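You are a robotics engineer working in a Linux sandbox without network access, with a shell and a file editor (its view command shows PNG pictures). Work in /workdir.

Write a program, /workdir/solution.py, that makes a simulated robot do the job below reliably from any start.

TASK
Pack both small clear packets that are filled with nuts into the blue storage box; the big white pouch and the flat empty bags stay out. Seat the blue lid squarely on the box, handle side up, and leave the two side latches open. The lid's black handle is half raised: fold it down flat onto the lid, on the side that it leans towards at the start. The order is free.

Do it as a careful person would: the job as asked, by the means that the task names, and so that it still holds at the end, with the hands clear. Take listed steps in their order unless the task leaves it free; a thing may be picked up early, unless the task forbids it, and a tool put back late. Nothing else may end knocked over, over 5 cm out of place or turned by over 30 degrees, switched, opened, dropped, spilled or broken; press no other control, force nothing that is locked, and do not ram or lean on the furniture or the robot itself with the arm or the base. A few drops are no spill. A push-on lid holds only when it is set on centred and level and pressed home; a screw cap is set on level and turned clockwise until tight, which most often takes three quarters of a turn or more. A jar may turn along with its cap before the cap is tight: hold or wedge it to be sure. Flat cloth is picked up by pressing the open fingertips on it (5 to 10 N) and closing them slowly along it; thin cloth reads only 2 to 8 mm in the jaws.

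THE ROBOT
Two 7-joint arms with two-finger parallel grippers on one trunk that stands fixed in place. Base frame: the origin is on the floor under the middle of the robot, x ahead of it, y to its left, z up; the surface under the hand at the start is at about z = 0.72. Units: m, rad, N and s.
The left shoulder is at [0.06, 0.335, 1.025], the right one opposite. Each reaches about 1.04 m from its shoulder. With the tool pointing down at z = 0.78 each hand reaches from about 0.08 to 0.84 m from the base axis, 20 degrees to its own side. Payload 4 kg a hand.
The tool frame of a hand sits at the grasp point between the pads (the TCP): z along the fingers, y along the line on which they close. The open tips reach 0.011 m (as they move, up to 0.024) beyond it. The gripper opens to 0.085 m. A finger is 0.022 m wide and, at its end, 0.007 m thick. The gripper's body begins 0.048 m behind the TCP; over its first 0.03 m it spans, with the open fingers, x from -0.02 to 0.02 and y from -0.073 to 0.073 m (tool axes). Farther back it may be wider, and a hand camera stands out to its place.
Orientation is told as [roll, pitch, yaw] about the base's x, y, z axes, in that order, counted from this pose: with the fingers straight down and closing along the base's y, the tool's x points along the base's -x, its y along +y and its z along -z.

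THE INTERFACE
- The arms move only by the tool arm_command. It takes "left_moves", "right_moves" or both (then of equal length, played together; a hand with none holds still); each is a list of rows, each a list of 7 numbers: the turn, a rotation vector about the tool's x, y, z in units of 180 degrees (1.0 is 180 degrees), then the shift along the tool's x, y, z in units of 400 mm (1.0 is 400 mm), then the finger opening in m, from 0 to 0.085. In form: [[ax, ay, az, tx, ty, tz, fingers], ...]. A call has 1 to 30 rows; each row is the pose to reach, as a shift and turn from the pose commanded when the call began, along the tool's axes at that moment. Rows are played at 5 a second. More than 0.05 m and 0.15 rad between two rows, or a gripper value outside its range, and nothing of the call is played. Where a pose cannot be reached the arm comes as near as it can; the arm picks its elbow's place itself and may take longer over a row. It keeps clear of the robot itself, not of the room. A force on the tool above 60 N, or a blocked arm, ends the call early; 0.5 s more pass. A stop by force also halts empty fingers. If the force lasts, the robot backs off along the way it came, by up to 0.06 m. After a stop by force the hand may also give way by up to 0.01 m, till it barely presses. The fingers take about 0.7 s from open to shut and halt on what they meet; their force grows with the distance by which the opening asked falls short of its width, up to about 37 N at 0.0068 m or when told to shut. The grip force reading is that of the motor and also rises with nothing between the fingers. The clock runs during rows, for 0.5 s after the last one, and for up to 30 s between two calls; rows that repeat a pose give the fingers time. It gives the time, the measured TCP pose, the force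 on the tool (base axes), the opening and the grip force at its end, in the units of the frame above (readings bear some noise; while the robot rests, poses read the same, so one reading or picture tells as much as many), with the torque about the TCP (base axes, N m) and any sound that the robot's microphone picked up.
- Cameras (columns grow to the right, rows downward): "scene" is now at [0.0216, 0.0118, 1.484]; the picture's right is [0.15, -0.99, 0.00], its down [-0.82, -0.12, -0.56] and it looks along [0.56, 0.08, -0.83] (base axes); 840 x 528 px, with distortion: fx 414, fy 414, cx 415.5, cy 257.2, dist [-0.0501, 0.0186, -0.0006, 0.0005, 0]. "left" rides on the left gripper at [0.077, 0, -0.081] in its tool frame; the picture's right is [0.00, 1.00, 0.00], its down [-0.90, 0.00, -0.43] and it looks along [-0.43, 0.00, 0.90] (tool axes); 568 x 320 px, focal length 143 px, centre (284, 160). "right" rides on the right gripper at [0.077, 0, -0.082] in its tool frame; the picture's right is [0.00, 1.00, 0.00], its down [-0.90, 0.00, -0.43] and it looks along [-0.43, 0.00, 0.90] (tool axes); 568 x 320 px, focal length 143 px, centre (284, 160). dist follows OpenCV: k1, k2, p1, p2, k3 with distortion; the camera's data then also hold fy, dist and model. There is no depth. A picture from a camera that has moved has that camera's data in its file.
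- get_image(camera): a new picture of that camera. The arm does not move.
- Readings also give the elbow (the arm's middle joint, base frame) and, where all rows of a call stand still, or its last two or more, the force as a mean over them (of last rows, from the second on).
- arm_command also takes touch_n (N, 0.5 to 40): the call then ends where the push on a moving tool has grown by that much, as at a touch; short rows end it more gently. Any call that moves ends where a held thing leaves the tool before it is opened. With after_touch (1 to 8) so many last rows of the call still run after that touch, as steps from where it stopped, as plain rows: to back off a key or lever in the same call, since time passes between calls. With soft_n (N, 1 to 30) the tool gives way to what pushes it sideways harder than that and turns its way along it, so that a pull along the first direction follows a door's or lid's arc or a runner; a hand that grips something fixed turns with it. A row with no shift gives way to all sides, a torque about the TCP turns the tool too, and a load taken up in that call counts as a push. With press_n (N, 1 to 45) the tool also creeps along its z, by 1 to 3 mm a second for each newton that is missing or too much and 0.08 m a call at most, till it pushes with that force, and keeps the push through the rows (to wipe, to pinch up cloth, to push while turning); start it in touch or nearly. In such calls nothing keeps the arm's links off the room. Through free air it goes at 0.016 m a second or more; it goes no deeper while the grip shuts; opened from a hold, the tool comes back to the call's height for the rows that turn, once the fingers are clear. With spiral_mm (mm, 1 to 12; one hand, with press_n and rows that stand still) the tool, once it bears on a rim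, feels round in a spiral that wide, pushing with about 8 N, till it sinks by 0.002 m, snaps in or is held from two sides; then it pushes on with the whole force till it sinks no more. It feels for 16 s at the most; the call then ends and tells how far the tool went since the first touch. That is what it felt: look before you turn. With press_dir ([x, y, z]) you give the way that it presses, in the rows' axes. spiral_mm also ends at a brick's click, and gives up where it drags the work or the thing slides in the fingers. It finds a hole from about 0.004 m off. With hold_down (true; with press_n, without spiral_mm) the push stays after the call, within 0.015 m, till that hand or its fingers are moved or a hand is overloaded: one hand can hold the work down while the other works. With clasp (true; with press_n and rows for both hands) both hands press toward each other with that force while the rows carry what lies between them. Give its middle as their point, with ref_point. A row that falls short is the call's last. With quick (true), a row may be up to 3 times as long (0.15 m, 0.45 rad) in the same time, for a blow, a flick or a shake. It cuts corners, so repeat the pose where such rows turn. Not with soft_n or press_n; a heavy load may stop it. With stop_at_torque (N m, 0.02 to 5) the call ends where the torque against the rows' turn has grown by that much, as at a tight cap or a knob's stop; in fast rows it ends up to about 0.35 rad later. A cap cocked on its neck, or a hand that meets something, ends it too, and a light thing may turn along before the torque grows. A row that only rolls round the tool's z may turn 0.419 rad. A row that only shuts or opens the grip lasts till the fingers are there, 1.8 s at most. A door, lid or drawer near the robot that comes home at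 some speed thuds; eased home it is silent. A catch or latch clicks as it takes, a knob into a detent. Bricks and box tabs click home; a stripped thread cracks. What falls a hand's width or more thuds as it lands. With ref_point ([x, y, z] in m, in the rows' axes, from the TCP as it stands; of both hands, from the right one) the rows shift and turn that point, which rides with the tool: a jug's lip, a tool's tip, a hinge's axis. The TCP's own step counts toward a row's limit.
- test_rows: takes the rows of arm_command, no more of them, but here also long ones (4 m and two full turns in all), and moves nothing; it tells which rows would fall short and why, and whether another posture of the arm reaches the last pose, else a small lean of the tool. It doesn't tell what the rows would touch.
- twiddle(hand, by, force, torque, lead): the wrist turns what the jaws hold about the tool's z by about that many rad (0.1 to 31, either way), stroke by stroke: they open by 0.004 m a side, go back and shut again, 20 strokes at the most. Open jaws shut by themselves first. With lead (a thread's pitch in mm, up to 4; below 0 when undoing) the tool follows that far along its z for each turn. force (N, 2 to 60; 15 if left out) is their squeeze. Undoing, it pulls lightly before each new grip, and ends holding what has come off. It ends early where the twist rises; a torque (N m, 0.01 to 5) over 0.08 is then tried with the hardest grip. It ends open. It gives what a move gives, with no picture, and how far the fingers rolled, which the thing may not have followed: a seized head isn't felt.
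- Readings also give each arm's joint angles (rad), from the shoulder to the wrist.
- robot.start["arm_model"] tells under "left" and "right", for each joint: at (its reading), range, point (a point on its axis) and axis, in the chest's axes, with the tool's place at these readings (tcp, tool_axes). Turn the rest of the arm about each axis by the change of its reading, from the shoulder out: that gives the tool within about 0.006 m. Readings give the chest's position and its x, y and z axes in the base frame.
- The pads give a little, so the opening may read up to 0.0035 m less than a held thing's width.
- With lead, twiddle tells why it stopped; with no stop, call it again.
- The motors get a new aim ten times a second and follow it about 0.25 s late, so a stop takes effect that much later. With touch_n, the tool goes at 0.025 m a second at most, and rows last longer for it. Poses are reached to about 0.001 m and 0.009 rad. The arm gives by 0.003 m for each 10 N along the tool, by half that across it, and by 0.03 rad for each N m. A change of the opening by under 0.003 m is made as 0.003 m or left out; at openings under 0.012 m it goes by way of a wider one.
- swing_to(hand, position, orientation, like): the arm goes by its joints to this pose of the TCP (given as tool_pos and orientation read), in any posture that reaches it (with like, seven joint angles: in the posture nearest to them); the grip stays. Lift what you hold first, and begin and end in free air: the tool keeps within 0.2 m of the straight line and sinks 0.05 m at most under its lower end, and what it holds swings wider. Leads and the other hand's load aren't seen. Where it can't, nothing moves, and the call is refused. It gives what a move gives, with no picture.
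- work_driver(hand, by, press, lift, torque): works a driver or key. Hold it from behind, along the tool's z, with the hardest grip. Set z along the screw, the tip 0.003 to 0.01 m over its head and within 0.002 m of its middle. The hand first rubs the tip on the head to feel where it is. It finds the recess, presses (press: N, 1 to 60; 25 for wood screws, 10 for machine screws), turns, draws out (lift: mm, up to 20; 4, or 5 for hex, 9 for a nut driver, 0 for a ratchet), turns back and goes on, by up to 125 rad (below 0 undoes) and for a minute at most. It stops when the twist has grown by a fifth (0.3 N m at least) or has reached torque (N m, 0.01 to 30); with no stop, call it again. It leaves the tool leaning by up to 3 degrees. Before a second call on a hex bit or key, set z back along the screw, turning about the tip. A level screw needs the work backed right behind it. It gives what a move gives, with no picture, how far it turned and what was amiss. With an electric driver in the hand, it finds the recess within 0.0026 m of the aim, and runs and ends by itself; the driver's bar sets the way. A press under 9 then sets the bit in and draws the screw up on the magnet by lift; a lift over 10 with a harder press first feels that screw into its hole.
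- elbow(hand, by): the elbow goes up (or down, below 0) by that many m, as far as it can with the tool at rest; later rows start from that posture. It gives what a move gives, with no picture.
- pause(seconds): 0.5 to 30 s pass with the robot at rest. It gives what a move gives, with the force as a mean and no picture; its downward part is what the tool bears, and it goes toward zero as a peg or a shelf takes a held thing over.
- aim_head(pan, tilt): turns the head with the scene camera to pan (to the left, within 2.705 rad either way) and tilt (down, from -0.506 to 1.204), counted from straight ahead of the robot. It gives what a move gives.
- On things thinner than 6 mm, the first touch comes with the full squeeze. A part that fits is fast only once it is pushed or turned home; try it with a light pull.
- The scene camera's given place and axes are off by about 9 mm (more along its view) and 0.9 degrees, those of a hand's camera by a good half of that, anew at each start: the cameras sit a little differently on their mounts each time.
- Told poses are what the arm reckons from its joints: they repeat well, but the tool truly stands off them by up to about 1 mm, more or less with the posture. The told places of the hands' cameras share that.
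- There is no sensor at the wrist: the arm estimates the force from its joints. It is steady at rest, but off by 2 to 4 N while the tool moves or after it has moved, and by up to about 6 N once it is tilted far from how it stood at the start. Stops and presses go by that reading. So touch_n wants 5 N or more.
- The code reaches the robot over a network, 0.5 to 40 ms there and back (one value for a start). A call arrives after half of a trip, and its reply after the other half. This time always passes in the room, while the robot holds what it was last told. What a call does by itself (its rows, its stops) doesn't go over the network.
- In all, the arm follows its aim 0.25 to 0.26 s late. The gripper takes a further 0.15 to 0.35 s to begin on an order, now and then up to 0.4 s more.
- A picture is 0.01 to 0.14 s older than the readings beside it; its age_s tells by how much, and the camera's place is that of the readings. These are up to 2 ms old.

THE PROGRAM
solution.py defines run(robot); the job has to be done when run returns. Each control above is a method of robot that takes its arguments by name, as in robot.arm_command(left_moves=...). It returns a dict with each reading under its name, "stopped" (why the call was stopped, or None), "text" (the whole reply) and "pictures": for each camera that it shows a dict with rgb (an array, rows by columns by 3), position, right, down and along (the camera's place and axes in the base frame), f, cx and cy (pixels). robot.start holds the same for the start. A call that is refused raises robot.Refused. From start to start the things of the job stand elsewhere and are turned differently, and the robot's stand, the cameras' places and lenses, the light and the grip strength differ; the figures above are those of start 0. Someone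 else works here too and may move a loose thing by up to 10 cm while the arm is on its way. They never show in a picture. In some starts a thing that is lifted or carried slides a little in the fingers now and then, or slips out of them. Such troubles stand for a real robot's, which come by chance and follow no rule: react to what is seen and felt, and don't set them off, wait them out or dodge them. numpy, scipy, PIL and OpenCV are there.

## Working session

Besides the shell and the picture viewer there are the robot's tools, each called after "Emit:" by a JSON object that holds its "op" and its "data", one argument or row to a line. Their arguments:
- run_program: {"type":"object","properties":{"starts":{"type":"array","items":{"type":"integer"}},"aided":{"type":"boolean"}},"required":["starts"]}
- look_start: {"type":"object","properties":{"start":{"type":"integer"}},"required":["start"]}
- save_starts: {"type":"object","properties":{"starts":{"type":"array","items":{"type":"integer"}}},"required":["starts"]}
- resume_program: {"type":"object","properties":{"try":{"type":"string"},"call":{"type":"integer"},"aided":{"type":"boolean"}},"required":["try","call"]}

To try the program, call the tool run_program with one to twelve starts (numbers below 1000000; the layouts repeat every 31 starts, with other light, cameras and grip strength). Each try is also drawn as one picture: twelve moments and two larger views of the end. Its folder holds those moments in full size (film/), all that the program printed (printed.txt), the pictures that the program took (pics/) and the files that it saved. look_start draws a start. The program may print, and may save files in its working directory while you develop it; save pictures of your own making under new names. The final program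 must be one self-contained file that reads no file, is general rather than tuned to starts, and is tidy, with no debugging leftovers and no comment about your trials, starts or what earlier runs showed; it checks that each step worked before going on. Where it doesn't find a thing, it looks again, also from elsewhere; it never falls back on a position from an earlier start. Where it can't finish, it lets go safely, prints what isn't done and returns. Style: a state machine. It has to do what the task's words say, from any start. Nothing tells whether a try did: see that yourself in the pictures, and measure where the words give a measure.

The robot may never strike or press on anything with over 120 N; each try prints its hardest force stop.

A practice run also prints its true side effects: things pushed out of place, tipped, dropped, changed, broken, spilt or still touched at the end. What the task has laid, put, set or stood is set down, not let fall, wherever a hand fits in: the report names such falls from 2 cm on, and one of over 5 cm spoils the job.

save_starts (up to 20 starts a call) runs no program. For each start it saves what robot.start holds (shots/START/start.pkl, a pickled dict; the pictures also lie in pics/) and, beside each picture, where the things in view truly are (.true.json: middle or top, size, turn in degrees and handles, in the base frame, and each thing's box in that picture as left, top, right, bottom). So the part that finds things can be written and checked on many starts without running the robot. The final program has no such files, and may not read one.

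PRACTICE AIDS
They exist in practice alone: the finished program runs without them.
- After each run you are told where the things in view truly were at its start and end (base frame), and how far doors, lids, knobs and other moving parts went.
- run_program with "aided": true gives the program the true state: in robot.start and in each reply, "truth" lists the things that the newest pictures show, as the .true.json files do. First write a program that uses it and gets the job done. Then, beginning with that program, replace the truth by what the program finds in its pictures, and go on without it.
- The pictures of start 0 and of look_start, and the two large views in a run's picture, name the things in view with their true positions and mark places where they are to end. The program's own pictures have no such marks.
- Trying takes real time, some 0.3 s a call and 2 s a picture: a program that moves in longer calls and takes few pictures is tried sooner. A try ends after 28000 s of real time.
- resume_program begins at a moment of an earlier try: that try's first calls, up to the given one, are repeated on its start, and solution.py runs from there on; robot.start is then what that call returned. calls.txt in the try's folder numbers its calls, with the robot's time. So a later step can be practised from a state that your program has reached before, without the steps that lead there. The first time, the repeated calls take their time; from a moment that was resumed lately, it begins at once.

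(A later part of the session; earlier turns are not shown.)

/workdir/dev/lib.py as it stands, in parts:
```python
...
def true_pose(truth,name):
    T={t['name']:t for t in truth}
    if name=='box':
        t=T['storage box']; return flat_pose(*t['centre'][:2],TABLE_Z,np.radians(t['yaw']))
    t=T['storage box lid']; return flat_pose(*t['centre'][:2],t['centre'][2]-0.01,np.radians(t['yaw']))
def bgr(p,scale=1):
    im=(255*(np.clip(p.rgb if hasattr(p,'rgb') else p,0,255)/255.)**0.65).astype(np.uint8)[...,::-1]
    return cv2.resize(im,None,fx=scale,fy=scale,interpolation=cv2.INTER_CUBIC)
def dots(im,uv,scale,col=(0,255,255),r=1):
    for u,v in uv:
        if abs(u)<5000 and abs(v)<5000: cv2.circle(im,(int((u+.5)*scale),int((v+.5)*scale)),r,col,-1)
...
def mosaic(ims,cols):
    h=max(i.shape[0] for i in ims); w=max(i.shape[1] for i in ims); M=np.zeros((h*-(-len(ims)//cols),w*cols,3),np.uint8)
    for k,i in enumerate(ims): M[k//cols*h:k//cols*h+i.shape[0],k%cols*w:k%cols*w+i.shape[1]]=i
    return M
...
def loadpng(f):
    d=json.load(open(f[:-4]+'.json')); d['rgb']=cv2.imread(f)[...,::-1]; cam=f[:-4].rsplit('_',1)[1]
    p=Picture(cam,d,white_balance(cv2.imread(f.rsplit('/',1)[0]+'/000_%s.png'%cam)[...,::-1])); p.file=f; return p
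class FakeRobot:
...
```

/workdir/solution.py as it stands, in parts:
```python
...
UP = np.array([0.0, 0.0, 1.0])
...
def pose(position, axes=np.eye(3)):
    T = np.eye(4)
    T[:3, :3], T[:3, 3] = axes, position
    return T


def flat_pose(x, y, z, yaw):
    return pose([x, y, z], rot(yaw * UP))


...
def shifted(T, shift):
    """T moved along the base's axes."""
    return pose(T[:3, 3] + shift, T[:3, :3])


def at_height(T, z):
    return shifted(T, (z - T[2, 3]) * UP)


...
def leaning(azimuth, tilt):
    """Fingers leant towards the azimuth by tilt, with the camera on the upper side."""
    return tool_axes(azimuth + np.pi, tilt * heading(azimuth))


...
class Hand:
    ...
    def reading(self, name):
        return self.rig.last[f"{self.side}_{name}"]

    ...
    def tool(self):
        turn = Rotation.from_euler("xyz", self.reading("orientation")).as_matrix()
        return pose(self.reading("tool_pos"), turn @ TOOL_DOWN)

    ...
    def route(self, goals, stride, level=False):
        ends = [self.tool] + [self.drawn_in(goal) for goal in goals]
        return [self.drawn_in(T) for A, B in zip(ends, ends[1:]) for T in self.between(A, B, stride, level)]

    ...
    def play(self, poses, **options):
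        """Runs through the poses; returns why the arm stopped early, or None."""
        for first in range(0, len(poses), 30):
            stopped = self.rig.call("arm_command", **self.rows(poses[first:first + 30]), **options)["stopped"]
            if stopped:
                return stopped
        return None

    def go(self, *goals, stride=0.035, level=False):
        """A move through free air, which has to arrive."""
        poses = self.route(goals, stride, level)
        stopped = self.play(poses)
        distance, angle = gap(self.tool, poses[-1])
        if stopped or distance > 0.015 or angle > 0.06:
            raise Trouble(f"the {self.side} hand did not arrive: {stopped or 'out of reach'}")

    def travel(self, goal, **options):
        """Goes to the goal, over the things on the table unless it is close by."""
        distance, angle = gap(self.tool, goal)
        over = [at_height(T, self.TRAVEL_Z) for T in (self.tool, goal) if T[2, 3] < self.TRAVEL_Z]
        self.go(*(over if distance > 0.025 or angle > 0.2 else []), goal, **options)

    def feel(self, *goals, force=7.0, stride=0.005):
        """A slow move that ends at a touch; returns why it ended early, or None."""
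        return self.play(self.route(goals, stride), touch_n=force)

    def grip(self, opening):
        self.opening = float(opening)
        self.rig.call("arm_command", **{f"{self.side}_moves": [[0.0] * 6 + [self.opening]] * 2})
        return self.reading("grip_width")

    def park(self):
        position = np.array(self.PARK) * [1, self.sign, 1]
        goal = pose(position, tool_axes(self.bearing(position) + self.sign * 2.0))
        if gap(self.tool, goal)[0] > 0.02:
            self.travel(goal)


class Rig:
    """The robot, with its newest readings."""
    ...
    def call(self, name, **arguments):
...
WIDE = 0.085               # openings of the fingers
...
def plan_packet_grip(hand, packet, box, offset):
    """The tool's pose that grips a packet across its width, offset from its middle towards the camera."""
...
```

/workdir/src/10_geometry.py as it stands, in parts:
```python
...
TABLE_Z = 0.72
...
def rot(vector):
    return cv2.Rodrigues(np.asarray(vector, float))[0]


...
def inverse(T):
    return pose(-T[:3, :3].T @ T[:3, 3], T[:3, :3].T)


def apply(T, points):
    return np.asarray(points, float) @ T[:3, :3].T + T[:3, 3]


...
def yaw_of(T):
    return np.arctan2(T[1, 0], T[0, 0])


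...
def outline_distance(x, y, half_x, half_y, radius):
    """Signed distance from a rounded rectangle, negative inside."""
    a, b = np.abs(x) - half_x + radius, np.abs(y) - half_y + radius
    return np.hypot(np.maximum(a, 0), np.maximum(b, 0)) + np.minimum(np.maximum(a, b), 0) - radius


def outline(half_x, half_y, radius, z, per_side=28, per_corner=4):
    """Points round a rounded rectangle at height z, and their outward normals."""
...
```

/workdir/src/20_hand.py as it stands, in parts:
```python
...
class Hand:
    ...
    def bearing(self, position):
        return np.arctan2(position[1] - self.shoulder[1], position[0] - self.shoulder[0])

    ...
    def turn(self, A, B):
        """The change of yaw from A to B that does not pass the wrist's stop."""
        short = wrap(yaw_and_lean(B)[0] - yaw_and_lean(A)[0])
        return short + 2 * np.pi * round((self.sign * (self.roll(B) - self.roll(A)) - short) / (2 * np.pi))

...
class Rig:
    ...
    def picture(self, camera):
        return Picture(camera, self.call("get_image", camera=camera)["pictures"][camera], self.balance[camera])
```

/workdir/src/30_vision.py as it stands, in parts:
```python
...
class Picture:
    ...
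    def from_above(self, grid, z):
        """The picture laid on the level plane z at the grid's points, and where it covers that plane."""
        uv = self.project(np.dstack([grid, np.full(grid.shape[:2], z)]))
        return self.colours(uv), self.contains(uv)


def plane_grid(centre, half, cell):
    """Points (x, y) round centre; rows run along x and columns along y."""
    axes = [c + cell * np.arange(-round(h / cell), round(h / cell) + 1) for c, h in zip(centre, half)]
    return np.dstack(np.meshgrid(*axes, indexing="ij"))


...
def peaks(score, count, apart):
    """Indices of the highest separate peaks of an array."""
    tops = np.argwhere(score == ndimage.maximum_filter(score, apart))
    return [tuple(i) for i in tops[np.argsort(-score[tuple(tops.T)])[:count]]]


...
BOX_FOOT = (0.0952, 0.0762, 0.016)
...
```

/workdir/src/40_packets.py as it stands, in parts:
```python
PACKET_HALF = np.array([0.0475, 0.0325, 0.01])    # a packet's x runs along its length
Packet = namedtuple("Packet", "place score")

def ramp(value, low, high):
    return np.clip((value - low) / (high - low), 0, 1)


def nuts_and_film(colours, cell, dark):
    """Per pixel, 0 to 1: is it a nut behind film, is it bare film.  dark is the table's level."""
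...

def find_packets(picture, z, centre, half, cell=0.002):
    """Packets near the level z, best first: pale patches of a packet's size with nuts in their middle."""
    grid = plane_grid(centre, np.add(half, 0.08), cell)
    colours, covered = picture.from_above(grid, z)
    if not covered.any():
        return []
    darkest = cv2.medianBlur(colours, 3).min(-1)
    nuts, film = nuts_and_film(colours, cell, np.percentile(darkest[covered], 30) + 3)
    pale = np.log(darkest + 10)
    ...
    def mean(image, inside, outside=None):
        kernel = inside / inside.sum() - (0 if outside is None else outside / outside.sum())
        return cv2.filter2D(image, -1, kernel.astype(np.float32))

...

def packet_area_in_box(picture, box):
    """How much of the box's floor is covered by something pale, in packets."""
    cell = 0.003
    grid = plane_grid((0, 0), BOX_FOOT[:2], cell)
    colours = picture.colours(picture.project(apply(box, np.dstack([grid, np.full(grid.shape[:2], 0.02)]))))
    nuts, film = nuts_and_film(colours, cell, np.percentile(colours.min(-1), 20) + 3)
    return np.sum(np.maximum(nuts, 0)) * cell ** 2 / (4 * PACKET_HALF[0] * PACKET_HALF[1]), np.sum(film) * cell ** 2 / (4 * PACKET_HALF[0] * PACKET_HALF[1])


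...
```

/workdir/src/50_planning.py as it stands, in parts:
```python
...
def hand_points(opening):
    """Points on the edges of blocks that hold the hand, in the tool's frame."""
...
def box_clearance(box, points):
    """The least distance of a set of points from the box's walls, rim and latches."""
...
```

View /tmp/m.png

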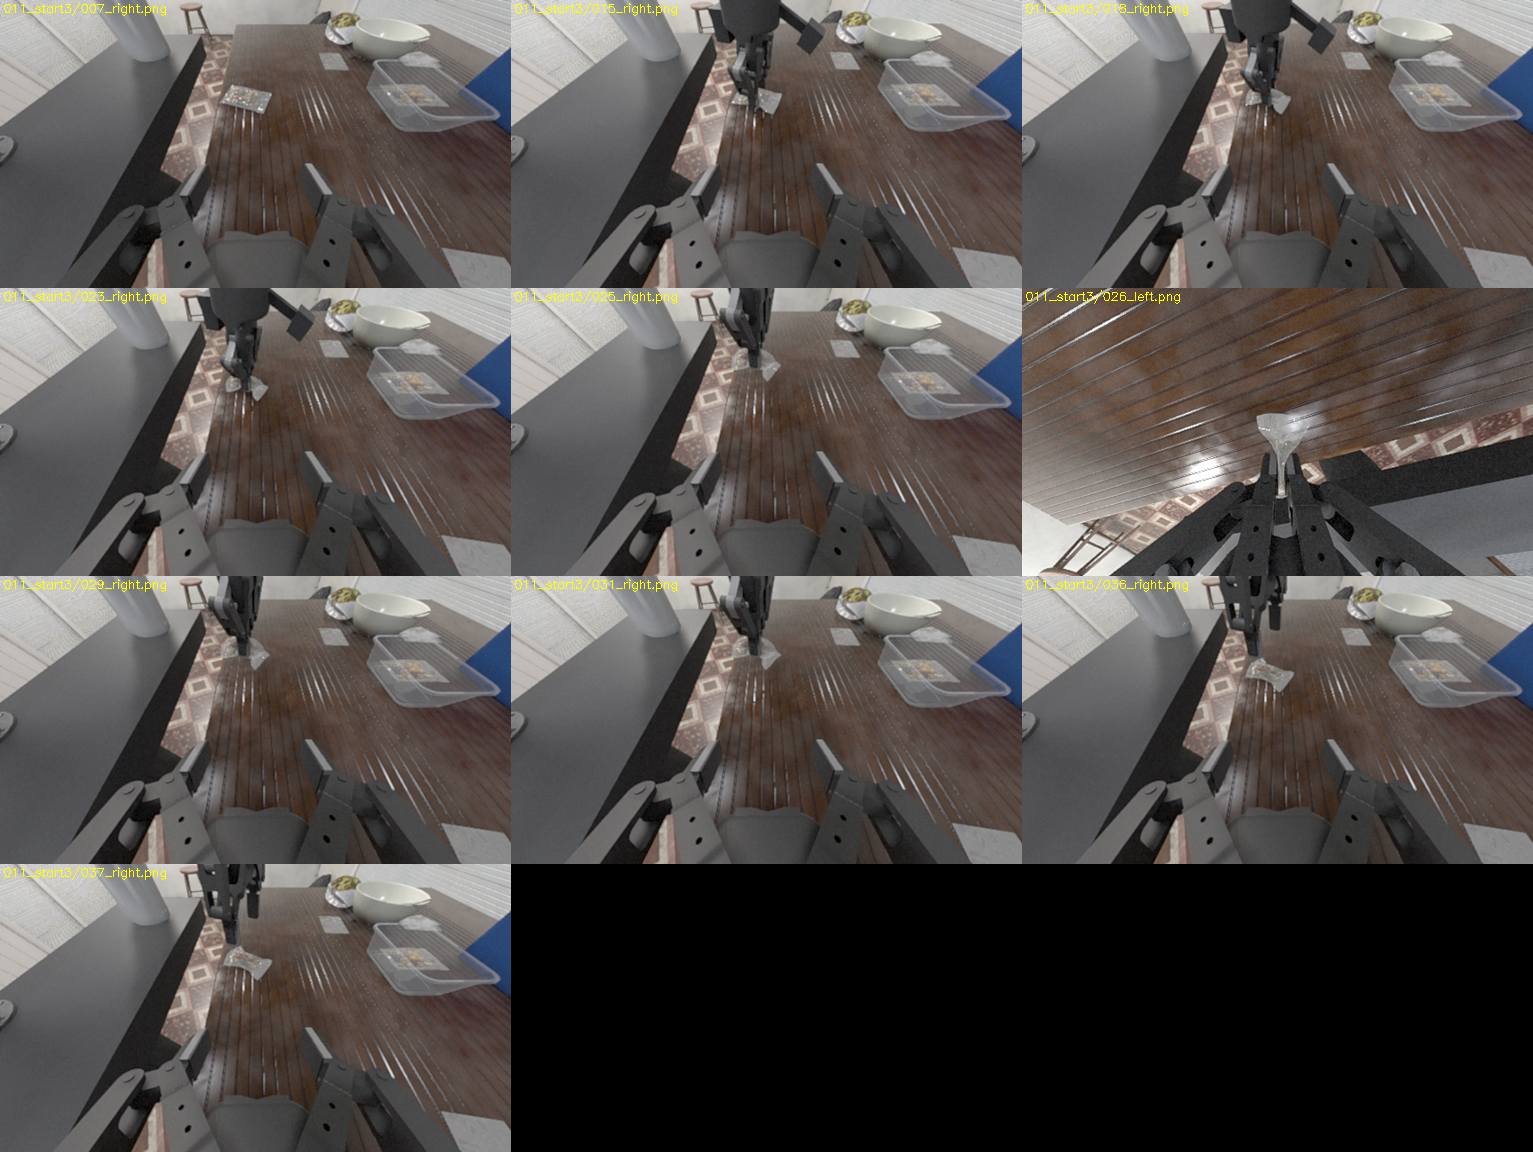

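```bash
cd /workdir && cat > dev/ex6.py <<'EOF'

np.set_printoptions(precision=4, suppress=True, linewidth=170)
def things(r):
    t = r['truth']; return t['things'] if isinstance(t, dict) else t
def run(robot):
    rig = Rig(robot); L, R = rig.hands
    rig.call("aim_head", pan=0.0, tilt=0.95)
    L.park(); R.park()
    def pk(cam='scene'):
        r = rig.call('get_image', camera=cam)
        ts = [t for t in things(r) if t['name'] == 'nut packet' and t['centre'][0] < 0.55]
        for t in ts:
            if 'corners' in t: print('     pk rel', np.round(np.array(t['centre']) - L.tool[:3, 3], 3), 'corner z', np.round(np.array(t['corners'])[:, 2] - L.tool[2, 3], 3))
        return ts[0] if ts else None
    def st(tag): print(tag, 'w', L.reading('grip_width'), 'g', L.reading('grasp_force'), rig.last['stopped'] or '')
    t = pk()
    c = np.array(t['centre'])
    offset, seq = {325: (0.028, (0.012, 0.008, 0.005)), 425: (0.028, (0.0,)), 371: (0.018, (0.006,)), 341: (0.036, (0.0,))}[round(c[0] * 1000)]
    print(offset, seq)
    R.travel(pose([c[0] + 0.02, c[1] - 0.22, 0.82], leaning(np.pi / 2, 1.0)))
    P = flat_pose(*t['centre'][:2], 0.727, np.radians(t['yaw'] + 90))
    G = plan_packet_grip(L, P, flat_pose(0.9, 0.1, 0.72, 0), offset)
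    L.opening = WIDE
    L.travel(shifted(G, 0.05 * UP)); L.go(shifted(G, 0.002 * UP), stride=0.01)
    for o in seq:
        L.grip(o); st('  grip %.3f' % o)
    base = L.tool
    L.play(L.route([shifted(base, 0.09 * UP)], 0.01)); st('up'); pk('right'); rig.call('get_image', camera='left')
    L.play(L.route([shifted(base, [0.08, 0, 0.09]), shifted(base, [0, 0, 0.09])] * 3, 0.04)); st('shaken'); pk('right')
    T = pose(base[:3, 3] + [0.05, 0, 0.09], leaning(0.0, 0.7))
    L.play(L.route([T], 0.03)); rig.call('pause', seconds=3); st('leant'); pk('right')
    L.feel(at_height(T, 0.77)); pk('right'); L.grip(0.04); L.go(shifted(L.tool, 0.06 * UP)); pk('right')
EOF
cat src/[1-6]*.py dev/ex6.py > solution.py
```

```text
(no output)
```

Emit:
{"op": "run_program", "data": {
  "starts": [3,5,10,29],
  "aided": true
}}

```text
start 3: the program ran to its end; ended at 45 s after 23 calls; force stops 0; side effects: none; picture: runs/012_start3/film.png
truly, at the start (base frame, m): nut packet middle [0.651, 0.139, 0.75], turned -90.0 degrees; storage box middle [0.889, 0.094, 0.78], turned -90.0 degrees; nut packet middle [0.325, 0.156, 0.73], turned -109.0 degrees; storage box lid middle [0.88, -0.201, 0.73], turned 9.0 degrees; storage box handle middle [0.878, -0.186, 0.759], turned to 54.8 degrees (shut 0.0, open 180.0); small zip bag middle [0.58, -0.258, 0.722]; small zip bag middle [0.585, -0.148, 0.722]; small zip bag middle [0.582, -0.368, 0.722]; torn zip bag middle [0.675, -0.258, 0.722]
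truly, at the end (base frame, m): nut packet middle [0.651, 0.139, 0.75], turned -90.0 degrees; storage box middle [0.889, 0.094, 0.78], turned -90.0 degrees; nut packet middle [0.402, 0.146, 0.731]; storage box lid middle [0.88, -0.201, 0.73], turned 9.0 degrees; storage box handle middle [0.878, -0.186, 0.759], turned to 54.8 degrees (shut 0.0, open 180.0); clear tub middle [0.651, 0.139, 0.747], turned -90.0 degrees; small zip bag middle [0.585, -0.148, 0.722]; small zip bag middle [0.572, 0.334, 0.722]; small zip bag middle [0.58, -0.258, 0.722]; spoon middle [0.696, 0.32, 0.769], turned 94.0 degrees; bowl middle [0.694, 0.353, 0.756], turned -90.0 degrees; torn zip bag middle [0.675, -0.258, 0.722]; small zip bag middle [0.582, -0.368, 0.722]
truly, parts that move: storage box handle turns from 0 (shut) to 180 (open) degrees: 54.8 at the start, 54.8 to 54.8 on the way, 54.8 at the end; kitchen scale tare button slides from 0 (shut) to 2 (open) mm: -0 at the start, -0 to -0 on the way, -0 at the end
0.028 (0.012, 0.008, 0.005)
  grip 0.012 w 0.0104 g 0.8 
  grip 0.008 w 0.0061 g 3.5 
  grip 0.005 w 0.0061 g 3.9 
up w 0.0058 g 3.1 
     pk rel [-0.023  0.009 -0.017] corner z [-0.016 -0.02  -0.022  0.001]
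shaken w 0.0058 g 3.0 
     pk rel [-0.023  0.01  -0.017] corner z [-0.017 -0.021 -0.023  0.002]
leant w 0.0058 g 3.2 
     pk rel [-0.009  0.    -0.03 ] corner z [-0.009 -0.035 -0.059 -0.061]
     pk rel [-0.013  0.001 -0.025] corner z [-0.009 -0.009 -0.045 -0.046]
     pk rel [-0.    -0.001 -0.1  ] corner z [-0.107 -0.1   -0.103 -0.104]

start 5: the program ran to its end; ended at 40 s after 21 calls; force stops 0; side effects: none; picture: runs/012_start5/film.png
truly, at the start (base frame, m): nut packet middle [0.651, 0.189, 0.75], turned -90.0 degrees; storage box middle [0.971, 0.128, 0.78], turned 177.0 degrees; nut packet middle [0.425, 0.001, 0.73], turned 106.0 degrees; storage box lid middle [0.98, -0.153, 0.73], turned -9.0 degrees; storage box handle middle [0.983, -0.138, 0.759], turned to 54.8 degrees (shut 0.0, open 180.0); small zip bag middle [0.58, -0.208, 0.722]
truly, at the end (base frame, m): nut packet middle [0.651, 0.189, 0.75], turned -90.0 degrees; storage box middle [0.971, 0.128, 0.78], turned 177.0 degrees; nut packet middle [0.506, 0.007, 0.732]; storage box lid middle [0.98, -0.153, 0.73], turned -9.0 degrees; storage box handle middle [0.983, -0.138, 0.759], turned to 54.8 degrees (shut 0.0, open 180.0); small zip bag middle [0.58, -0.208, 0.722]; small zip bag middle [0.585, -0.098, 0.722]; small zip bag middle [0.582, -0.318, 0.722]; torn zip bag middle [0.675, -0.208, 0.722]; clear tub middle [0.651, 0.189, 0.747], turned -90.0 degrees; kitchen scale tare button middle [0.674, -0.465, 0.739], slid to -0.0 (shut 0.0, open 0.002); right box latch middle [0.838, 0.135, 0.82], turned to 80.0 degrees (shut 0.0, open 80.0); kitchen scale middle [0.76, -0.41, 0.729], turned -90.0 degrees; flour scoop middle [0.6, -0.58, 0.736],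 turned -86.0 degrees; spoon middle [0.696, 0.37, 0.769], turned 94.0 degrees; bowl middle [0.694, 0.403, 0.756], turned -90.0 degrees
truly, parts that move: storage box handle turns from 0 (shut) to 180 (open) degrees: 54.8 at the start, 54.8 to 54.8 on the way, 54.8 at the end; kitchen scale tare button slides from 0 (shut) to 2 (open) mm: -0 at the start, -0 to -0 on the way, -0 at the end; right box latch turns from 0 (shut) to 80 (open) degrees: 80 at the start, 80 to 80 on the way, 80 at the end
0.028 (0.0,)
  grip 0.000 w 0.0053 g 8.0 
up w 0.0053 g 7.6 
     pk rel [-0.024 -0.006 -0.017] corner z [-0.021 -0.001 -0.025 -0.027]
shaken w 0.0053 g 7.7 
     pk rel [-0.024 -0.006 -0.018] corner z [-0.021  0.003 -0.026 -0.028]
leant w 0.0053 g 7.2 
     pk rel [-0.009  0.001 -0.03 ] corner z [-0.007 -0.061 -0.065 -0.057]
     pk rel [-0.01   0.001 -0.026] corner z [-0.007 -0.045 -0.046 -0.005]
     pk rel [ 0.004  0.    -0.098] corner z [-0.103 -0.101 -0.103 -0.102]

start 10: the program ran to its end; ended at 44 s after 21 calls; force stops 0; side effects: none; picture: runs/012_start10/film.png
truly, at the start (base frame, m): nut packet middle [0.651, 0.139, 0.75], turned -90.0 degrees; storage box middle [0.801, 0.139, 0.78], turned -90.0 degrees; nut packet middle [0.371, 0.158, 0.73], turned -39.0 degrees; storage box lid middle [0.98, -0.139, 0.73], turned -164.0 degrees; storage box handle middle [0.984, -0.154, 0.759], turned to 54.8 degrees (shut 0.0, open 180.0)
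truly, at the end (base frame, m): nut packet middle [0.651, 0.139, 0.75], turned -90.0 degrees; storage box middle [0.801, 0.139, 0.78], turned -90.0 degrees; nut packet middle [0.418, 0.147, 0.731]; storage box lid middle [0.98, -0.139, 0.73], turned -164.0 degrees; storage box handle middle [0.984, -0.154, 0.759], turned to 54.8 degrees (shut 0.0, open 180.0); small zip bag middle [0.585, -0.148, 0.722]; clear tub middle [0.651, 0.139, 0.747], turned -90.0 degrees; small zip bag middle [0.572, 0.334, 0.722]; small zip bag middle [0.58, -0.258, 0.722]; spoon middle [0.696, 0.32, 0.769], turned 94.0 degrees; torn zip bag middle [0.675, -0.258, 0.722]; bowl middle [0.694, 0.353, 0.756], turned -90.0 degrees; left box latch middle [0.801, 0.272, 0.82], turned to 80.0 degrees (shut 0.0, open 80.0); right box latch middle [0.801, 0.005, 0.82], turned to 80.0 degrees (shut 0.0, open 80.0)
truly, parts that move: storage box handle turns from 0 (shut) to 180 (open) degrees: 54.8 at the start, 54.8 to 54.8 on the way, 54.8 at the end; kitchen scale tare button slides from 0 (shut) to 2 (open) mm: -0 at the start, -0 to -0 on the way, -0 at the end; right box latch turns from 0 (shut) to 80 (open) degrees: 80 at the start, 80 to 80 on the way, 80 at the end; left box latch turns from 0 (shut) to 80 (open) degrees: 80 at the start, 80 to 80 on the way, 80 at the end
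0.018 (0.006,)
  grip 0.006 w 0.0061 g 11.1 
up w 0.0061 g 10.1 
     pk rel [ 0.011  0.011 -0.016] corner z [-0.027 -0.026 -0.008 -0.025]
shaken w 0.0061 g 11.0 
     pk rel [ 0.011  0.012 -0.017] corner z [-0.028 -0.026 -0.009 -0.027]
leant w 0.0061 g 10.1 
     pk rel [-0.001 -0.002 -0.023] corner z [-0.004 -0.057 -0.051 -0.006]
     pk rel [-0.002 -0.002 -0.022] corner z [-0.004 -0.039 -0.048 -0.006]
     pk rel [ 0.008  0.003 -0.099] corner z [-0.101 -0.103 -0.108 -0.106]

start 29: the program ran to its end; ended at 42 s after 21 calls; force stops 0; side effects: none; picture: runs/012_start29/film.png
truly, at the start (base frame, m): nut packet middle [0.601, 0.139, 0.75], turned -90.0 degrees; storage box middle [0.751, 0.139, 0.78], turned -90.0 degrees; nut packet middle [0.341, 0.245, 0.73], turned 36.0 degrees; storage box lid middle [0.755, -0.11, 0.73], turned 0.0 degrees; storage box handle middle [0.755, -0.094, 0.759], turned to 54.8 degrees (shut 0.0, open 180.0); small zip bag middle [0.535, -0.148, 0.722]; small zip bag middle [0.53, -0.258, 0.722]; torn zip bag middle [0.625, -0.258, 0.722]; small zip bag middle [0.532, -0.368, 0.722]
truly, at the end (base frame, m): nut packet middle [0.601, 0.139, 0.75], turned -90.0 degrees; storage box middle [0.751, 0.139, 0.78], turned -90.0 degrees; nut packet middle [0.401, 0.223, 0.731]; storage box lid middle [0.755, -0.11, 0.73], turned 0.0 degrees; storage box handle middle [0.755, -0.094, 0.759], turned to 54.8 degrees (shut 0.0, open 180.0); small zip bag middle [0.522, 0.334, 0.722]; clear tub middle [0.601, 0.139, 0.747], turned -90.0 degrees; small zip bag middle [0.535, -0.148, 0.722]; spoon middle [0.646, 0.32, 0.769], turned 94.0 degrees; bowl middle [0.644, 0.353, 0.756], turned -90.0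 degrees; left box latch middle [0.751, 0.272, 0.82], turned to 80.0 degrees (shut 0.0, open 80.0); right box latch middle [0.751, 0.005, 0.82], turned to 80.0 degrees (shut 0.0, open 80.0); torn zip bag middle [0.625, -0.258, 0.722]; small zip bag middle [0.774, 0.332, 0.722]; small zip bag middle [0.775, 0.342, 0.725]
truly, parts that move: storage box handle turns from 0 (shut) to 180 (open) degrees: 54.8 at the start, 54.8 to 54.8 on the way, 54.8 at the end; kitchen scale tare button slides from 0 (shut) to 2 (open) mm: -0 at the start, -0 to -0 on the way, -0 at the end; right box latch turns from 0 (shut) to 80 (open) degrees: 80 at the start, 80 to 80 on the way, 80 at the end; left box latch turns from 0 (shut) to 80 (open) degrees: 80 at the start, 80 to 80 on the way, 80 at the end
0.036 (0.0,)
  grip 0.000 w 0.0036 g 21.6 
up w 0.0031 g 22.4 
     pk rel [-0.019  0.028 -0.018] corner z [-0.022 -0.025 -0.024 -0.014]
shaken w 0.0031 g 21.7 
     pk rel [-0.018  0.028 -0.02 ] corner z [-0.023 -0.028 -0.028 -0.015]
leant w 0.0031 g 20.8 
     pk rel [-0.018  0.008 -0.034] corner z [-0.019 -0.058 -0.063 -0.019]
     pk rel [-0.018  0.008 -0.034] corner z [-0.018 -0.058 -0.063 -0.018]
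     pk rel [-0.002  0.009 -0.162] corner z [-0.168 -0.166 -0.164 -0.169]
```

```bash
cd /workdir && grep -n "find_packets" runs/010_start10/log.txt runs/010_start29/log.txt | cut -c1-150; python - <<'EOF'
exec(open('/workdir/dev/lib.py').read())
fs=['runs/010_start3/pics/%s.png'%s for s in ('005_scene','035_left','045_left','063_left','060_scene','074_left','085_left','099_scene')]
import glob
for r in ('runs/010_start10','runs/010_start29','runs/009_start24'):
    L=sorted(glob.glob(r+'/pics/*_left.png')); print([l[-12:-9] for l in L])
    for l in L:
        p=loadpng(l)
        if abs(p.told[0,3]-0.66)<0.08 and p.told[2,3]<0.94 and abs(p.told[1,3]-0.139)<0.03: fs.append(l)
    fs.append(sorted(glob.glob(r+'/pics/*_scene.png'))[1])
ims=[]
for f in fs:
    p=loadpng(f); c,_=p.from_above(plane_grid((0.63,0.139),(0.14,0.16),0.001)[::-1,::-1].copy(),0.775); im=bgr(c*1.5); cv2.putText(im,f[5:],(3,12),0,0.4,(0,255,255),1); ims.append(im)
cv2.imwrite('/tmp/m.png',mosaic(ims,4))
EOF
```

```text
runs/010_start10/log.txt:4:   #4 find_packets [('(0.350 0.160 0.7400 y52.5 t0.0)', 0.97), ('(0.642 0.144 0.7400 y0.0 t0.0)', 0.85), ('(0.800 0.484 0.7
runs/010_start10/log.txt:8:   #10 find_packets [('(0.368 0.156 0.7400 y52.5 t0.0)', 0.91), ('(0.228 0.134 0.7400 y82.5 t0.0)', 0.44)]
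runs/010_start10/log.txt:24:   #27 find_packets [('(0.656 0.142 0.7400 y0.0 t0.0)', 0.84), ('(0.816 0.482 0.7400 y172.5 t0.0)', 0.37)]
runs/010_start10/log.txt:26:   #29 find_packets [('(0.650 0.138 0.7400 y0.0 t0.0)', 0.72), ('(0.786 0.138 0.7400 y135.0 t0.0)', 0.59)]
runs/010_start10/log.txt:42:   #46 find_packets [('(0.816 0.486 0.7400 y150.0 t0.0)', 0.36)]
runs/010_start10/log.txt:62:   #66 find_packets [('(0.816 0.482 0.7400 y172.5 t0.0)', 0.36)]
runs/010_start29/log.txt:4:   #4 find_packets [('(0.342 0.234 0.7400 y127.5 t0.0)', 0.99), ('(0.616 0.134 0.7400 y0.0 t0.0)', 0.86), ('(0.774 0.478 0.
runs/010_start29/log.txt:8:   #10 find_packets [('(0.344 0.240 0.7400 y127.5 t0.0)', 0.96), ('(0.260 0.322 0.7400 y15.0 t0.0)', 0.49)]
runs/010_start29/log.txt:24:   #27 find_packets [('(0.610 0.140 0.7400 y0.0 t0.0)', 0.86), ('(0.768 0.486 0.7400 y150.0 t0.0)', 0.39)]
runs/010_start29/log.txt:26:   #29 find_packets [('(0.606 0.138 0.7400 y0.0 t0.0)', 0.6), ('(0.606 0.010 0.7400 y67.5 t0.0)', 0.33)]
runs/010_start29/log.txt:42:   #46 find_packets [('(0.770 0.486 0.7400 y150.0 t0.0)', 0.39), ('(0.792 0.160 0.7400 y90.0 t0.0)', 0.38)]
runs/010_start29/log.txt:62:   #66 find_packets [('(0.770 0.488 0.7400 y150.0 t0.0)', 0.39), ('(0.792 0.160 0.7400 y90.0 t0.0)', 0.34)]
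['000', '008', '010', '013', '024', '031', '037', '048', '055', '086', '089', '091', '098', '100', '103', '106', '110', '113', '120', '122']
['000', '008', '010', '013', '024', '032', '037', '048', '055', '085', '088', '090', '097', '099', '102', '105', '109', '112', '119', '121']
['000', '008', '010', '013', '029', '040', '048', '054', '065', '072', '078', '080', '083', '090', '092', '094', '097', '101', '104', '111', '113']
```

View /tmp/m.png

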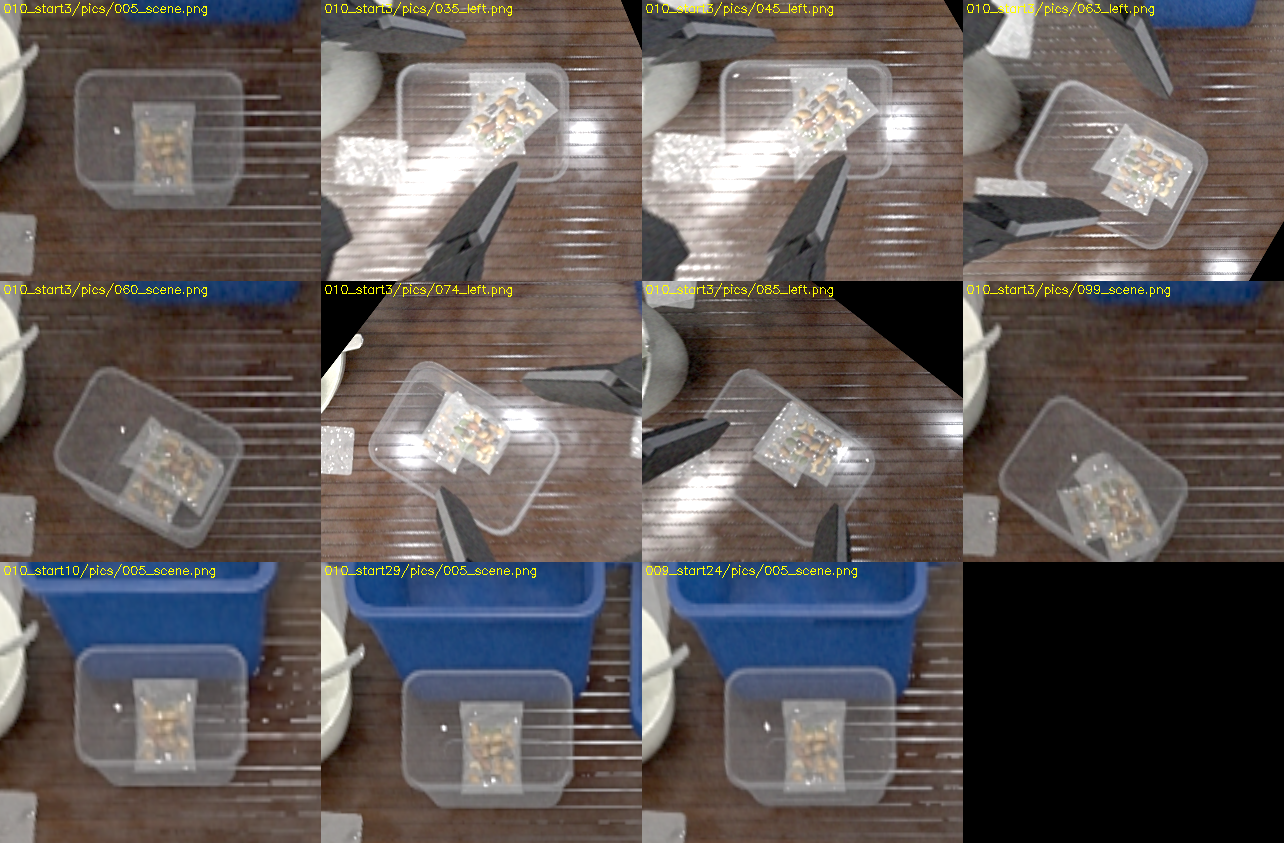

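```bash
cd /workdir && cat > /tmp/a.py <<'EOF'
exec(open('/workdir/dev/lib.py').read())
r=FakeRobot(5); rig=Rig(r); L=rig.hands[0]; print(L.length,L.wrist_to_tcp,L.shoulder)
box=true_pose(r.truth,'box')
body=hand_points(0.06)
for slack in (0.012,0.005):
  for tilt in range(20,66,5):
    best=None
    for swing in range(-45,46,15):
        axes=leaning(L.bearing(box[:3,3])+np.radians(swing),np.radians(tilt))
        for z in np.arange(0.74,0.88,0.003):
            spots=plane_grid(box[:2,3],(0.11,0.09),0.005).reshape(-1,2); spots=np.c_[spots,np.full(len(spots),z)]
            T=pose([0,0,0],axes); tips=spots
            sh=tips-0.024*axes[:,2]
            ok=L.slack(T,sh)>slack
            if not ok.any(): continue
            c=box_clearance(box,apply(T,body)+sh[ok][:,None])
            ins=outline_distance(*apply(inverse(box),tips[ok])[:,:2].T,*BOX_FOOT)<0
            g=(c>0.006)&ins
            if g.any():
                if best is None or z<best[0]: best=(z,swing,tips[ok][g][np.argmax(c[g])])
                break
    print(slack,tilt,best)
EOF
python /tmp/a.py
```

```text
0.7350734415008922 0.30950001615508843 [0.0598 0.3353 1.0249]
0.012 20 None
0.012 25 (np.float64(0.8150000000000001), 0, array([0.901, 0.168, 0.815]))
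0.012 30 (np.float64(0.797), 15, array([0.921, 0.153, 0.797]))
0.012 35 (np.float64(0.794), 0, array([0.936, 0.118, 0.794]))
0.012 40 (np.float64(0.803), -15, array([0.951, 0.093, 0.803]))
0.012 45 (np.float64(0.803), 0, array([0.991, 0.108, 0.803]))
0.012 50 (np.float64(0.797), 0, array([1.011, 0.108, 0.797]))
0.012 55 (np.float64(0.794), 0, array([1.026, 0.103, 0.794]))
0.012 60 (np.float64(0.8), 0, array([1.036, 0.108, 0.8  ]))
0.012 65 (np.float64(0.809), 0, array([1.056, 0.113, 0.809]))
0.005 20 None
0.005 25 (np.float64(0.8150000000000001), 0, array([0.901, 0.138, 0.815]))
0.005 30 (np.float64(0.794), 0, array([0.931, 0.133, 0.794]))
0.005 35 (np.float64(0.794), 0, array([0.936, 0.118, 0.794]))
0.005 40 (np.float64(0.803), -15, array([0.951, 0.093, 0.803]))
0.005 45 (np.float64(0.794), 0, array([1.001, 0.123, 0.794]))
0.005 50 (np.float64(0.794), 0, array([1.021, 0.123, 0.794]))
0.005 55 (np.float64(0.785), 0, array([1.036, 0.113, 0.785]))
0.005 60 (np.float64(0.794), 0, array([1.051, 0.113, 0.794]))
0.005 65 (np.float64(0.809), 0, array([1.061, 0.103, 0.809]))
```

```bash
cd /workdir && python - <<'EOF'
import re
s=open('src/40_packets.py').read()
start=s.index('def find_packets'); end=s.index('def packet_area_in_box')
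new='''def mean_over(image, inside, outside=None):
    """For each place of the masks on the image: the mean under one, less the mean under the other."""
    kernel = inside / inside.sum() - (0 if outside is None else outside / outside.sum())
    return cv2.filter2D(image, -1, kernel.astype(np.float32))


def sides(local, half, corner):
    """For each side of a rectangle, the distance outward from it; infinite beyond the side's ends."""
    for axis, sign in itertools.product((0, 1), (-1, 1)):
        yield np.where(np.abs(local[..., 1 - axis]) < half[1 - axis] - corner, sign * local[..., axis] - half[axis], np.inf)


def best_places(rate, size, grid, z, allowed, turns):
    """Slides and turns a template over the grid; rate(local) scores it at every point for one turn."""
    cell = grid[1, 0, 0] - grid[0, 0, 0]
    patch = plane_grid((0, 0), (size, size), cell)
    yaws = np.arange(turns) * np.pi / turns
    score = np.array([rate(patch @ rot(yaw * UP)[:2, :2]) * allowed for yaw in yaws])
    best = score.max(0)
    return [Sighting(flat_pose(*grid[i, j], z, yaws[np.argmax(score[:, i, j])]), best[i, j])
            for i, j in peaks(best, 4, round(0.08 / cell))]


def find_packets(picture, z, centre, half, cell=0.002):
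    """Packets near the level z, best first: pale patches of a packet's size with nuts in their middle."""
    grid = plane_grid(centre, np.add(half, 0.08), cell)
    colours, covered = picture.from_above(grid, z)
    if not covered.any():
        return []
    darkest = cv2.medianBlur(colours, 3).min(-1)
    nuts, film = nuts_and_film(colours, cell, np.percentile(darkest[covered], 30) + 3)
    pale = np.log(darkest + 10)

    def rate(local):
        edges = np.mean([np.tanh(mean_over(pale, (out < 0) & (out > -0.012), (out > 0) & (out < 0.007)) / 0.3)
                         for out in sides(local, PACKET_HALF - 0.002, 0.001)], axis=0)
        depth = -outline_distance(local[..., 0], local[..., 1], *PACKET_HALF[:2], 0.0)
        filled = mean_over(nuts, depth > 0.01) - mean_over(np.abs(nuts), (depth < 0.003) & (depth > -0.008))
        margin = mean_over(film, (depth > 0) & (depth < 0.012))
        return edges * np.tanh(np.maximum(filled, 0) / 0.15) * ramp(margin, 0.1, 0.45)

    return best_places(rate, 0.06, grid, z, covered & np.all(np.abs(grid - centre) <= half, axis=-1), 24)


def find_tub(picture, centre, half=0.15, cell=0.002):
    """The clear tub's best place near centre, from the light line of its rim."""
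    grid = plane_grid(centre, (half + 0.11, half + 0.11), cell)
    colours, covered = picture.from_above(grid, TABLE_Z + TUB_HEIGHT)
    pale = np.log(cv2.medianBlur(colours, 3).min(-1) + 10)

    def rate(local):
        steps = []
        for out in sides(local, TUB_RIM, TUB_RIM[2]):
            rim = (out < 0) & (out > -0.004)
            over_outside = mean_over(pale, rim, (out > 0.001) & (out < 0.006))
            over_inside = mean_over(pale, rim, (out < -0.006) & (out > -0.012))
            steps.append(np.tanh(np.minimum(over_outside, over_inside + 0.05) / 0.15))
        return np.mean(steps, axis=0)

    return best_places(rate, 0.11, grid, TABLE_Z, covered & np.all(np.abs(grid - centre) <= half, axis=-1), 60)[0]


'''
s=s[:start]+new+s[end:]
s=s.replace('Packet = namedtuple("Packet", "place score")','TUB_HEIGHT = 0.055\nTUB_RIM = (0.0855, 0.0595, 0.018)\n\nSighting = namedtuple("Sighting", "place score")')
open('src/40_packets.py','w').write(s)
EOF
cat > dev/t13.py <<'EOF'
exec(open('/workdir/dev/lib.py').read())
fs=['runs/010_start3/pics/%s.png'%s for s in ('005_scene','035_left','045_left','063_left','060_scene','074_left','085_left','099_scene','013_left')]
fs+=['runs/010_start10/pics/037_left.png','runs/010_start29/pics/037_left.png','runs/009_start24/pics/054_left.png','runs/010_start10/pics/013_left.png','runs/010_start29/pics/013_left.png','runs/009_start24/pics/013_left.png','runs/010_start29/pics/005_scene.png']
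ims=[]
for f in fs:
    p=loadpng(f); c0=(0.63,0.139) if '013_' not in f else (0.35,0.16)
    t0=time.time(); t=find_tub(p,c0); dt=time.time()-t0
    pk=find_packets(p,0.74,c0,(0.13,0.13))
    print(f,t.place[:2,3],round(np.degrees(yaw_of(t.place))),'%.2f'%t.score,'%.2fs'%dt,[(np.round(q.place[:2,3],3).tolist(),round(float(q.score),2)) for q in pk[:2]])
    g=plane_grid(c0,(0.14,0.16),0.001)[::-1,::-1].copy()
    c,_=p.from_above(g,0.775); im=bgr(c*1.5); cv2.putText(im,f[5:]+' %.2f'%t.score,(3,12),0,0.4,(0,255,255),1)
    pts=apply(t.place,outline(*TUB_RIM,0,8)[0]); dots(im,np.c_[(g[0,0,1]-pts[:,1])*1000,(g[0,0,0]-pts[:,0])*1000],1,(0,0,255)); ims.append(im)
cv2.imwrite('/tmp/m.png',mosaic(ims,4))
EOF
python dev/t13.py
```

```text
runs/010_start3/pics/005_scene.png [0.64  0.141] 90 0.75 1.74s [([0.65, 0.143], 0.85), ([0.644, 0.029], 0.03)]
runs/010_start3/pics/035_left.png [0.69  0.159] 177 0.56 1.61s [([0.656, 0.129], 0.59), ([0.548, 0.205], 0.13)]
runs/010_start3/pics/045_left.png [0.68  0.135] 90 0.78 1.58s [([0.658, 0.121], 0.58), ([0.534, 0.217], 0.03)]
runs/010_start3/pics/063_left.png [0.604 0.151] 63 0.84 1.53s [([0.606, 0.145], 0.68), ([0.506, 0.195], 0.03)]
runs/010_start3/pics/060_scene.png [0.6   0.151] 63 0.85 1.51s [([0.614, 0.131], 0.72), ([0.736, 0.269], 0.0)]
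runs/010_start3/pics/074_left.png [0.602 0.155] 60 0.61 1.54s [([0.604, 0.133], 0.69), ([0.506, 0.189], 0.02)]
runs/010_start3/pics/085_left.png [0.592 0.163] 57 0.62 1.47s [([0.598, 0.139], 0.58), ([0.554, 0.233], 0.07)]
runs/010_start3/pics/099_scene.png [0.568 0.169] 57 0.81 1.46s [([0.562, 0.149], 0.67), ([0.642, 0.215], 0.13)]
runs/010_start3/pics/013_left.png [0.342 0.208] 108 0.54 1.44s [([0.332, 0.154], 0.8), ([0.28, 0.168], 0.36)]
runs/010_start10/pics/037_left.png [0.646 0.247] 174 0.67 1.47s [([0.654, 0.137], 0.89), ([0.68, 0.043], 0.07)]
runs/010_start29/pics/037_left.png [0.734 0.213] 90 0.65 1.51s [([0.61, 0.143], 0.59), ([0.756, 0.169], 0.35)]
runs/009_start24/pics/054_left.png [0.596 0.137] 90 0.78 1.46s [([0.596, 0.137], 0.66), ([0.742, 0.159], 0.38)]
runs/010_start10/pics/013_left.png [0.25  0.252] 90 0.53 1.46s [([0.366, 0.154], 0.87), ([0.234, 0.138], 0.51)]
runs/010_start29/pics/013_left.png [0.27  0.262] 162 0.53 1.45s [([0.35, 0.244], 0.95), ([0.258, 0.288], 0.14)]
runs/009_start24/pics/013_left.png [0.372 0.012] 90 0.54 1.49s [([0.316, 0.116], 0.93), ([0.262, 0.28], 0.67)]
runs/010_start29/pics/005_scene.png [0.602 0.133] 90 0.94 1.47s [([0.612, 0.135], 0.88), ([0.626, 0.017], 0.01)]
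```

View /tmp/m.png

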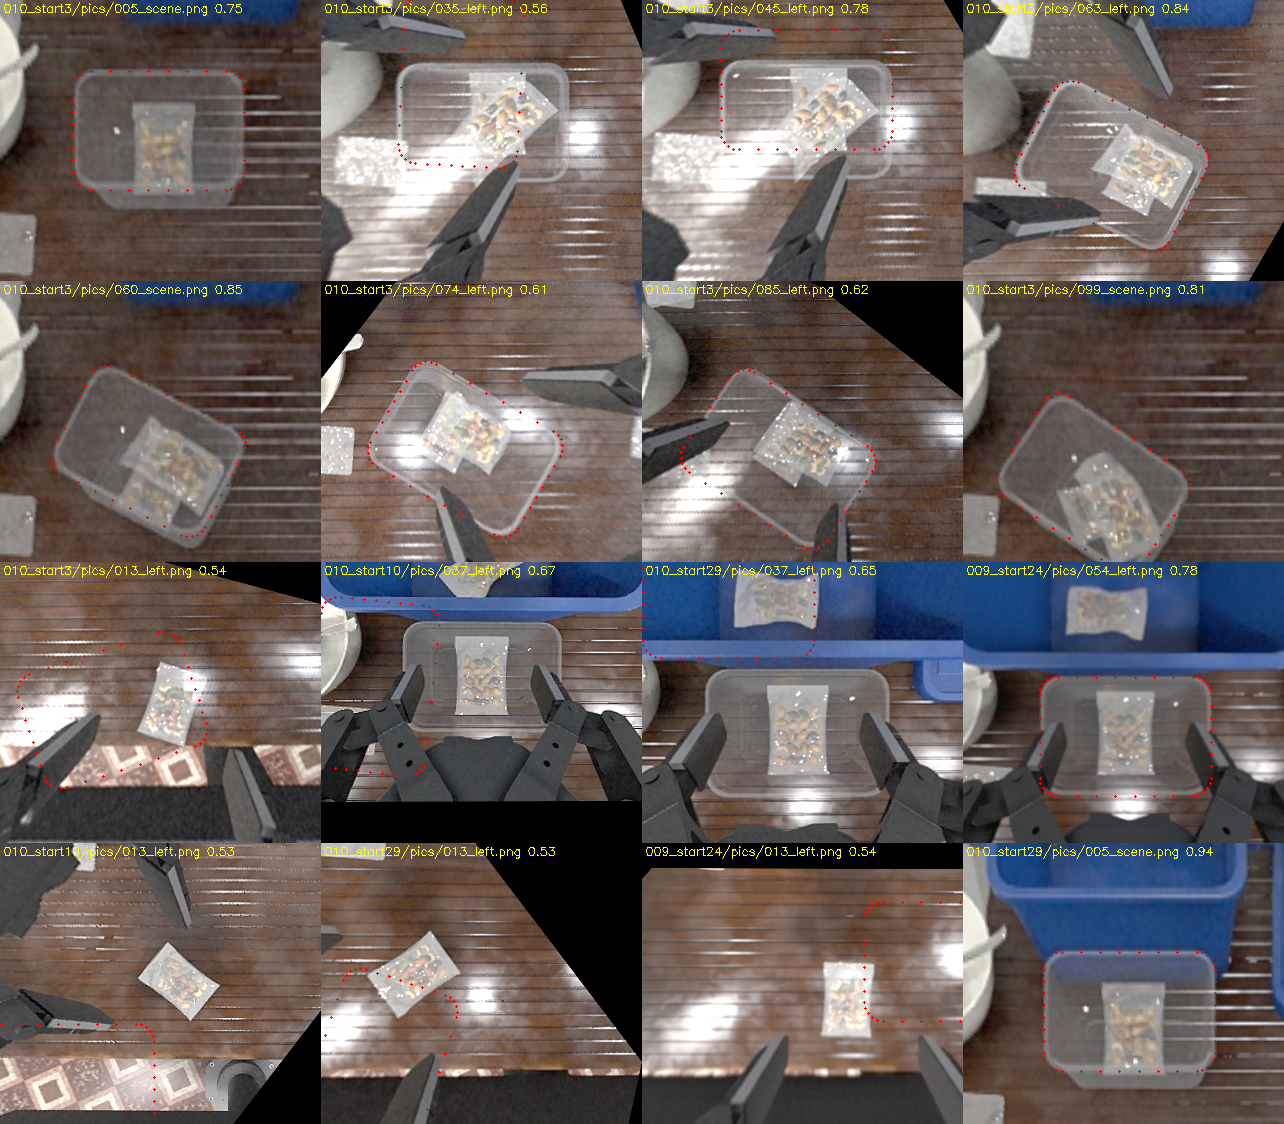

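```bash
cd /workdir && cat > dev/t14.py <<'EOF'
exec(open('/workdir/dev/lib.py').read())
from multiprocessing import Pool
def f(s):
    r=FakeRobot(s); p=loadpng(f'shots/{s}/pics/000_scene.png'); out=[]
    for t in r.truth:
        if t['name']=='nut packet':
            q=find_tub(p,t['centre'][:2]); out.append('%s %.2f d(%.0f %.0f) y%.0f'%('tub' if t['centre'][2]>0.74 else 'tab',q.score,*(1000*(q.place[:2,3]-t['centre'][:2])),np.degrees(yaw_of(q.place))))
    return s,out
with Pool(4) as P:
    for s,o in P.map(f,range(31)): print(s,o)
EOF
nproc; OMP_NUM_THREADS=1 python dev/t14.py
```

```text
2
0 ['tub 0.89 d(-8 12) y90', 'tab 0.56 d(142 -46) y90']
1 ['tub 0.88 d(-10 -4) y90', 'tab 0.50 d(130 76) y90']
2 ['tub 0.90 d(-2 -4) y90', 'tab 0.50 d(-56 8) y27']
3 ['tub 0.77 d(-10 2) y90', 'tab 0.58 d(-62 -86) y27']
4 ['tub 0.61 d(-20 -8) y90', 'tab 0.47 d(-118 136) y129']
5 ['tub 0.82 d(12 6) y90', 'tab 0.60 d(146 48) y90']
6 ['tub 0.79 d(-6 -6) y90', 'tab 0.58 d(-10 46) y177']
7 ['tub 0.71 d(74 108) y102', 'tab 0.45 d(-128 -44) y69']
8 ['tub 0.93 d(-4 6) y90', 'tab 0.43 d(-70 52) y120']
9 ['tub 0.86 d(-16 18) y90', 'tab 0.48 d(138 122) y90']
10 ['tub 0.94 d(-26 2) y90', 'tab 0.53 d(-114 -102) y27']
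11 ['tub 0.92 d(-18 2) y90', 'tab 0.48 d(20 140) y0']
12 ['tub 0.92 d(-2 -2) y90', 'tab 0.45 d(26 -98) y90']
13 ['tub 0.91 d(-26 -12) y90', 'tab 0.87 d(100 86) y90']
14 ['tub 0.91 d(-4 -2) y90', 'tab 0.91 d(124 2) y90']
15 ['tub 0.76 d(18 24) y87', 'tab 0.49 d(124 -146) y90']
16 ['tub 0.86 d(-8 -22) y90', 'tab 0.61 d(142 150) y90']
17 ['tub 0.89 d(6 2) y90', 'tab 0.41 d(92 28) y63']
18 ['tub 0.84 d(10 -10) y90', 'tab 0.51 d(146 -20) y90']
19 ['tub 0.91 d(-36 12) y90', 'tab 0.56 d(-116 20) y177']
20 ['tub 0.70 d(-18 0) y90', 'tab 0.57 d(-42 -30) y90']
21 ['tub 0.83 d(8 2) y87', 'tab 0.50 d(-60 30) y108']
22 ['tub 0.91 d(0 6) y90', 'tab 0.68 d(146 100) y90']
23 ['tub 0.84 d(16 -14) y90', 'tab 0.49 d(130 -140) y90']
24 ['tub 0.91 d(4 -6) y90', 'tab 0.48 d(140 -72) y93']
25 ['tub 0.78 d(16 -10) y87', 'tab 0.62 d(142 98) y90']
26 ['tub 0.86 d(0 4) y90', 'tab 0.59 d(140 -54) y90']
27 ['tub 0.76 d(-18 14) y90', 'tab 0.56 d(120 -128) y90']
28 ['tub 0.91 d(-16 4) y90', 'tab 0.54 d(144 -144) y90']
29 ['tub 0.93 d(2 -6) y90', 'tab 0.50 d(68 -94) y0']
30 ['tub 0.90 d(6 14) y90', 'tab 0.47 d(88 148) y72']
```

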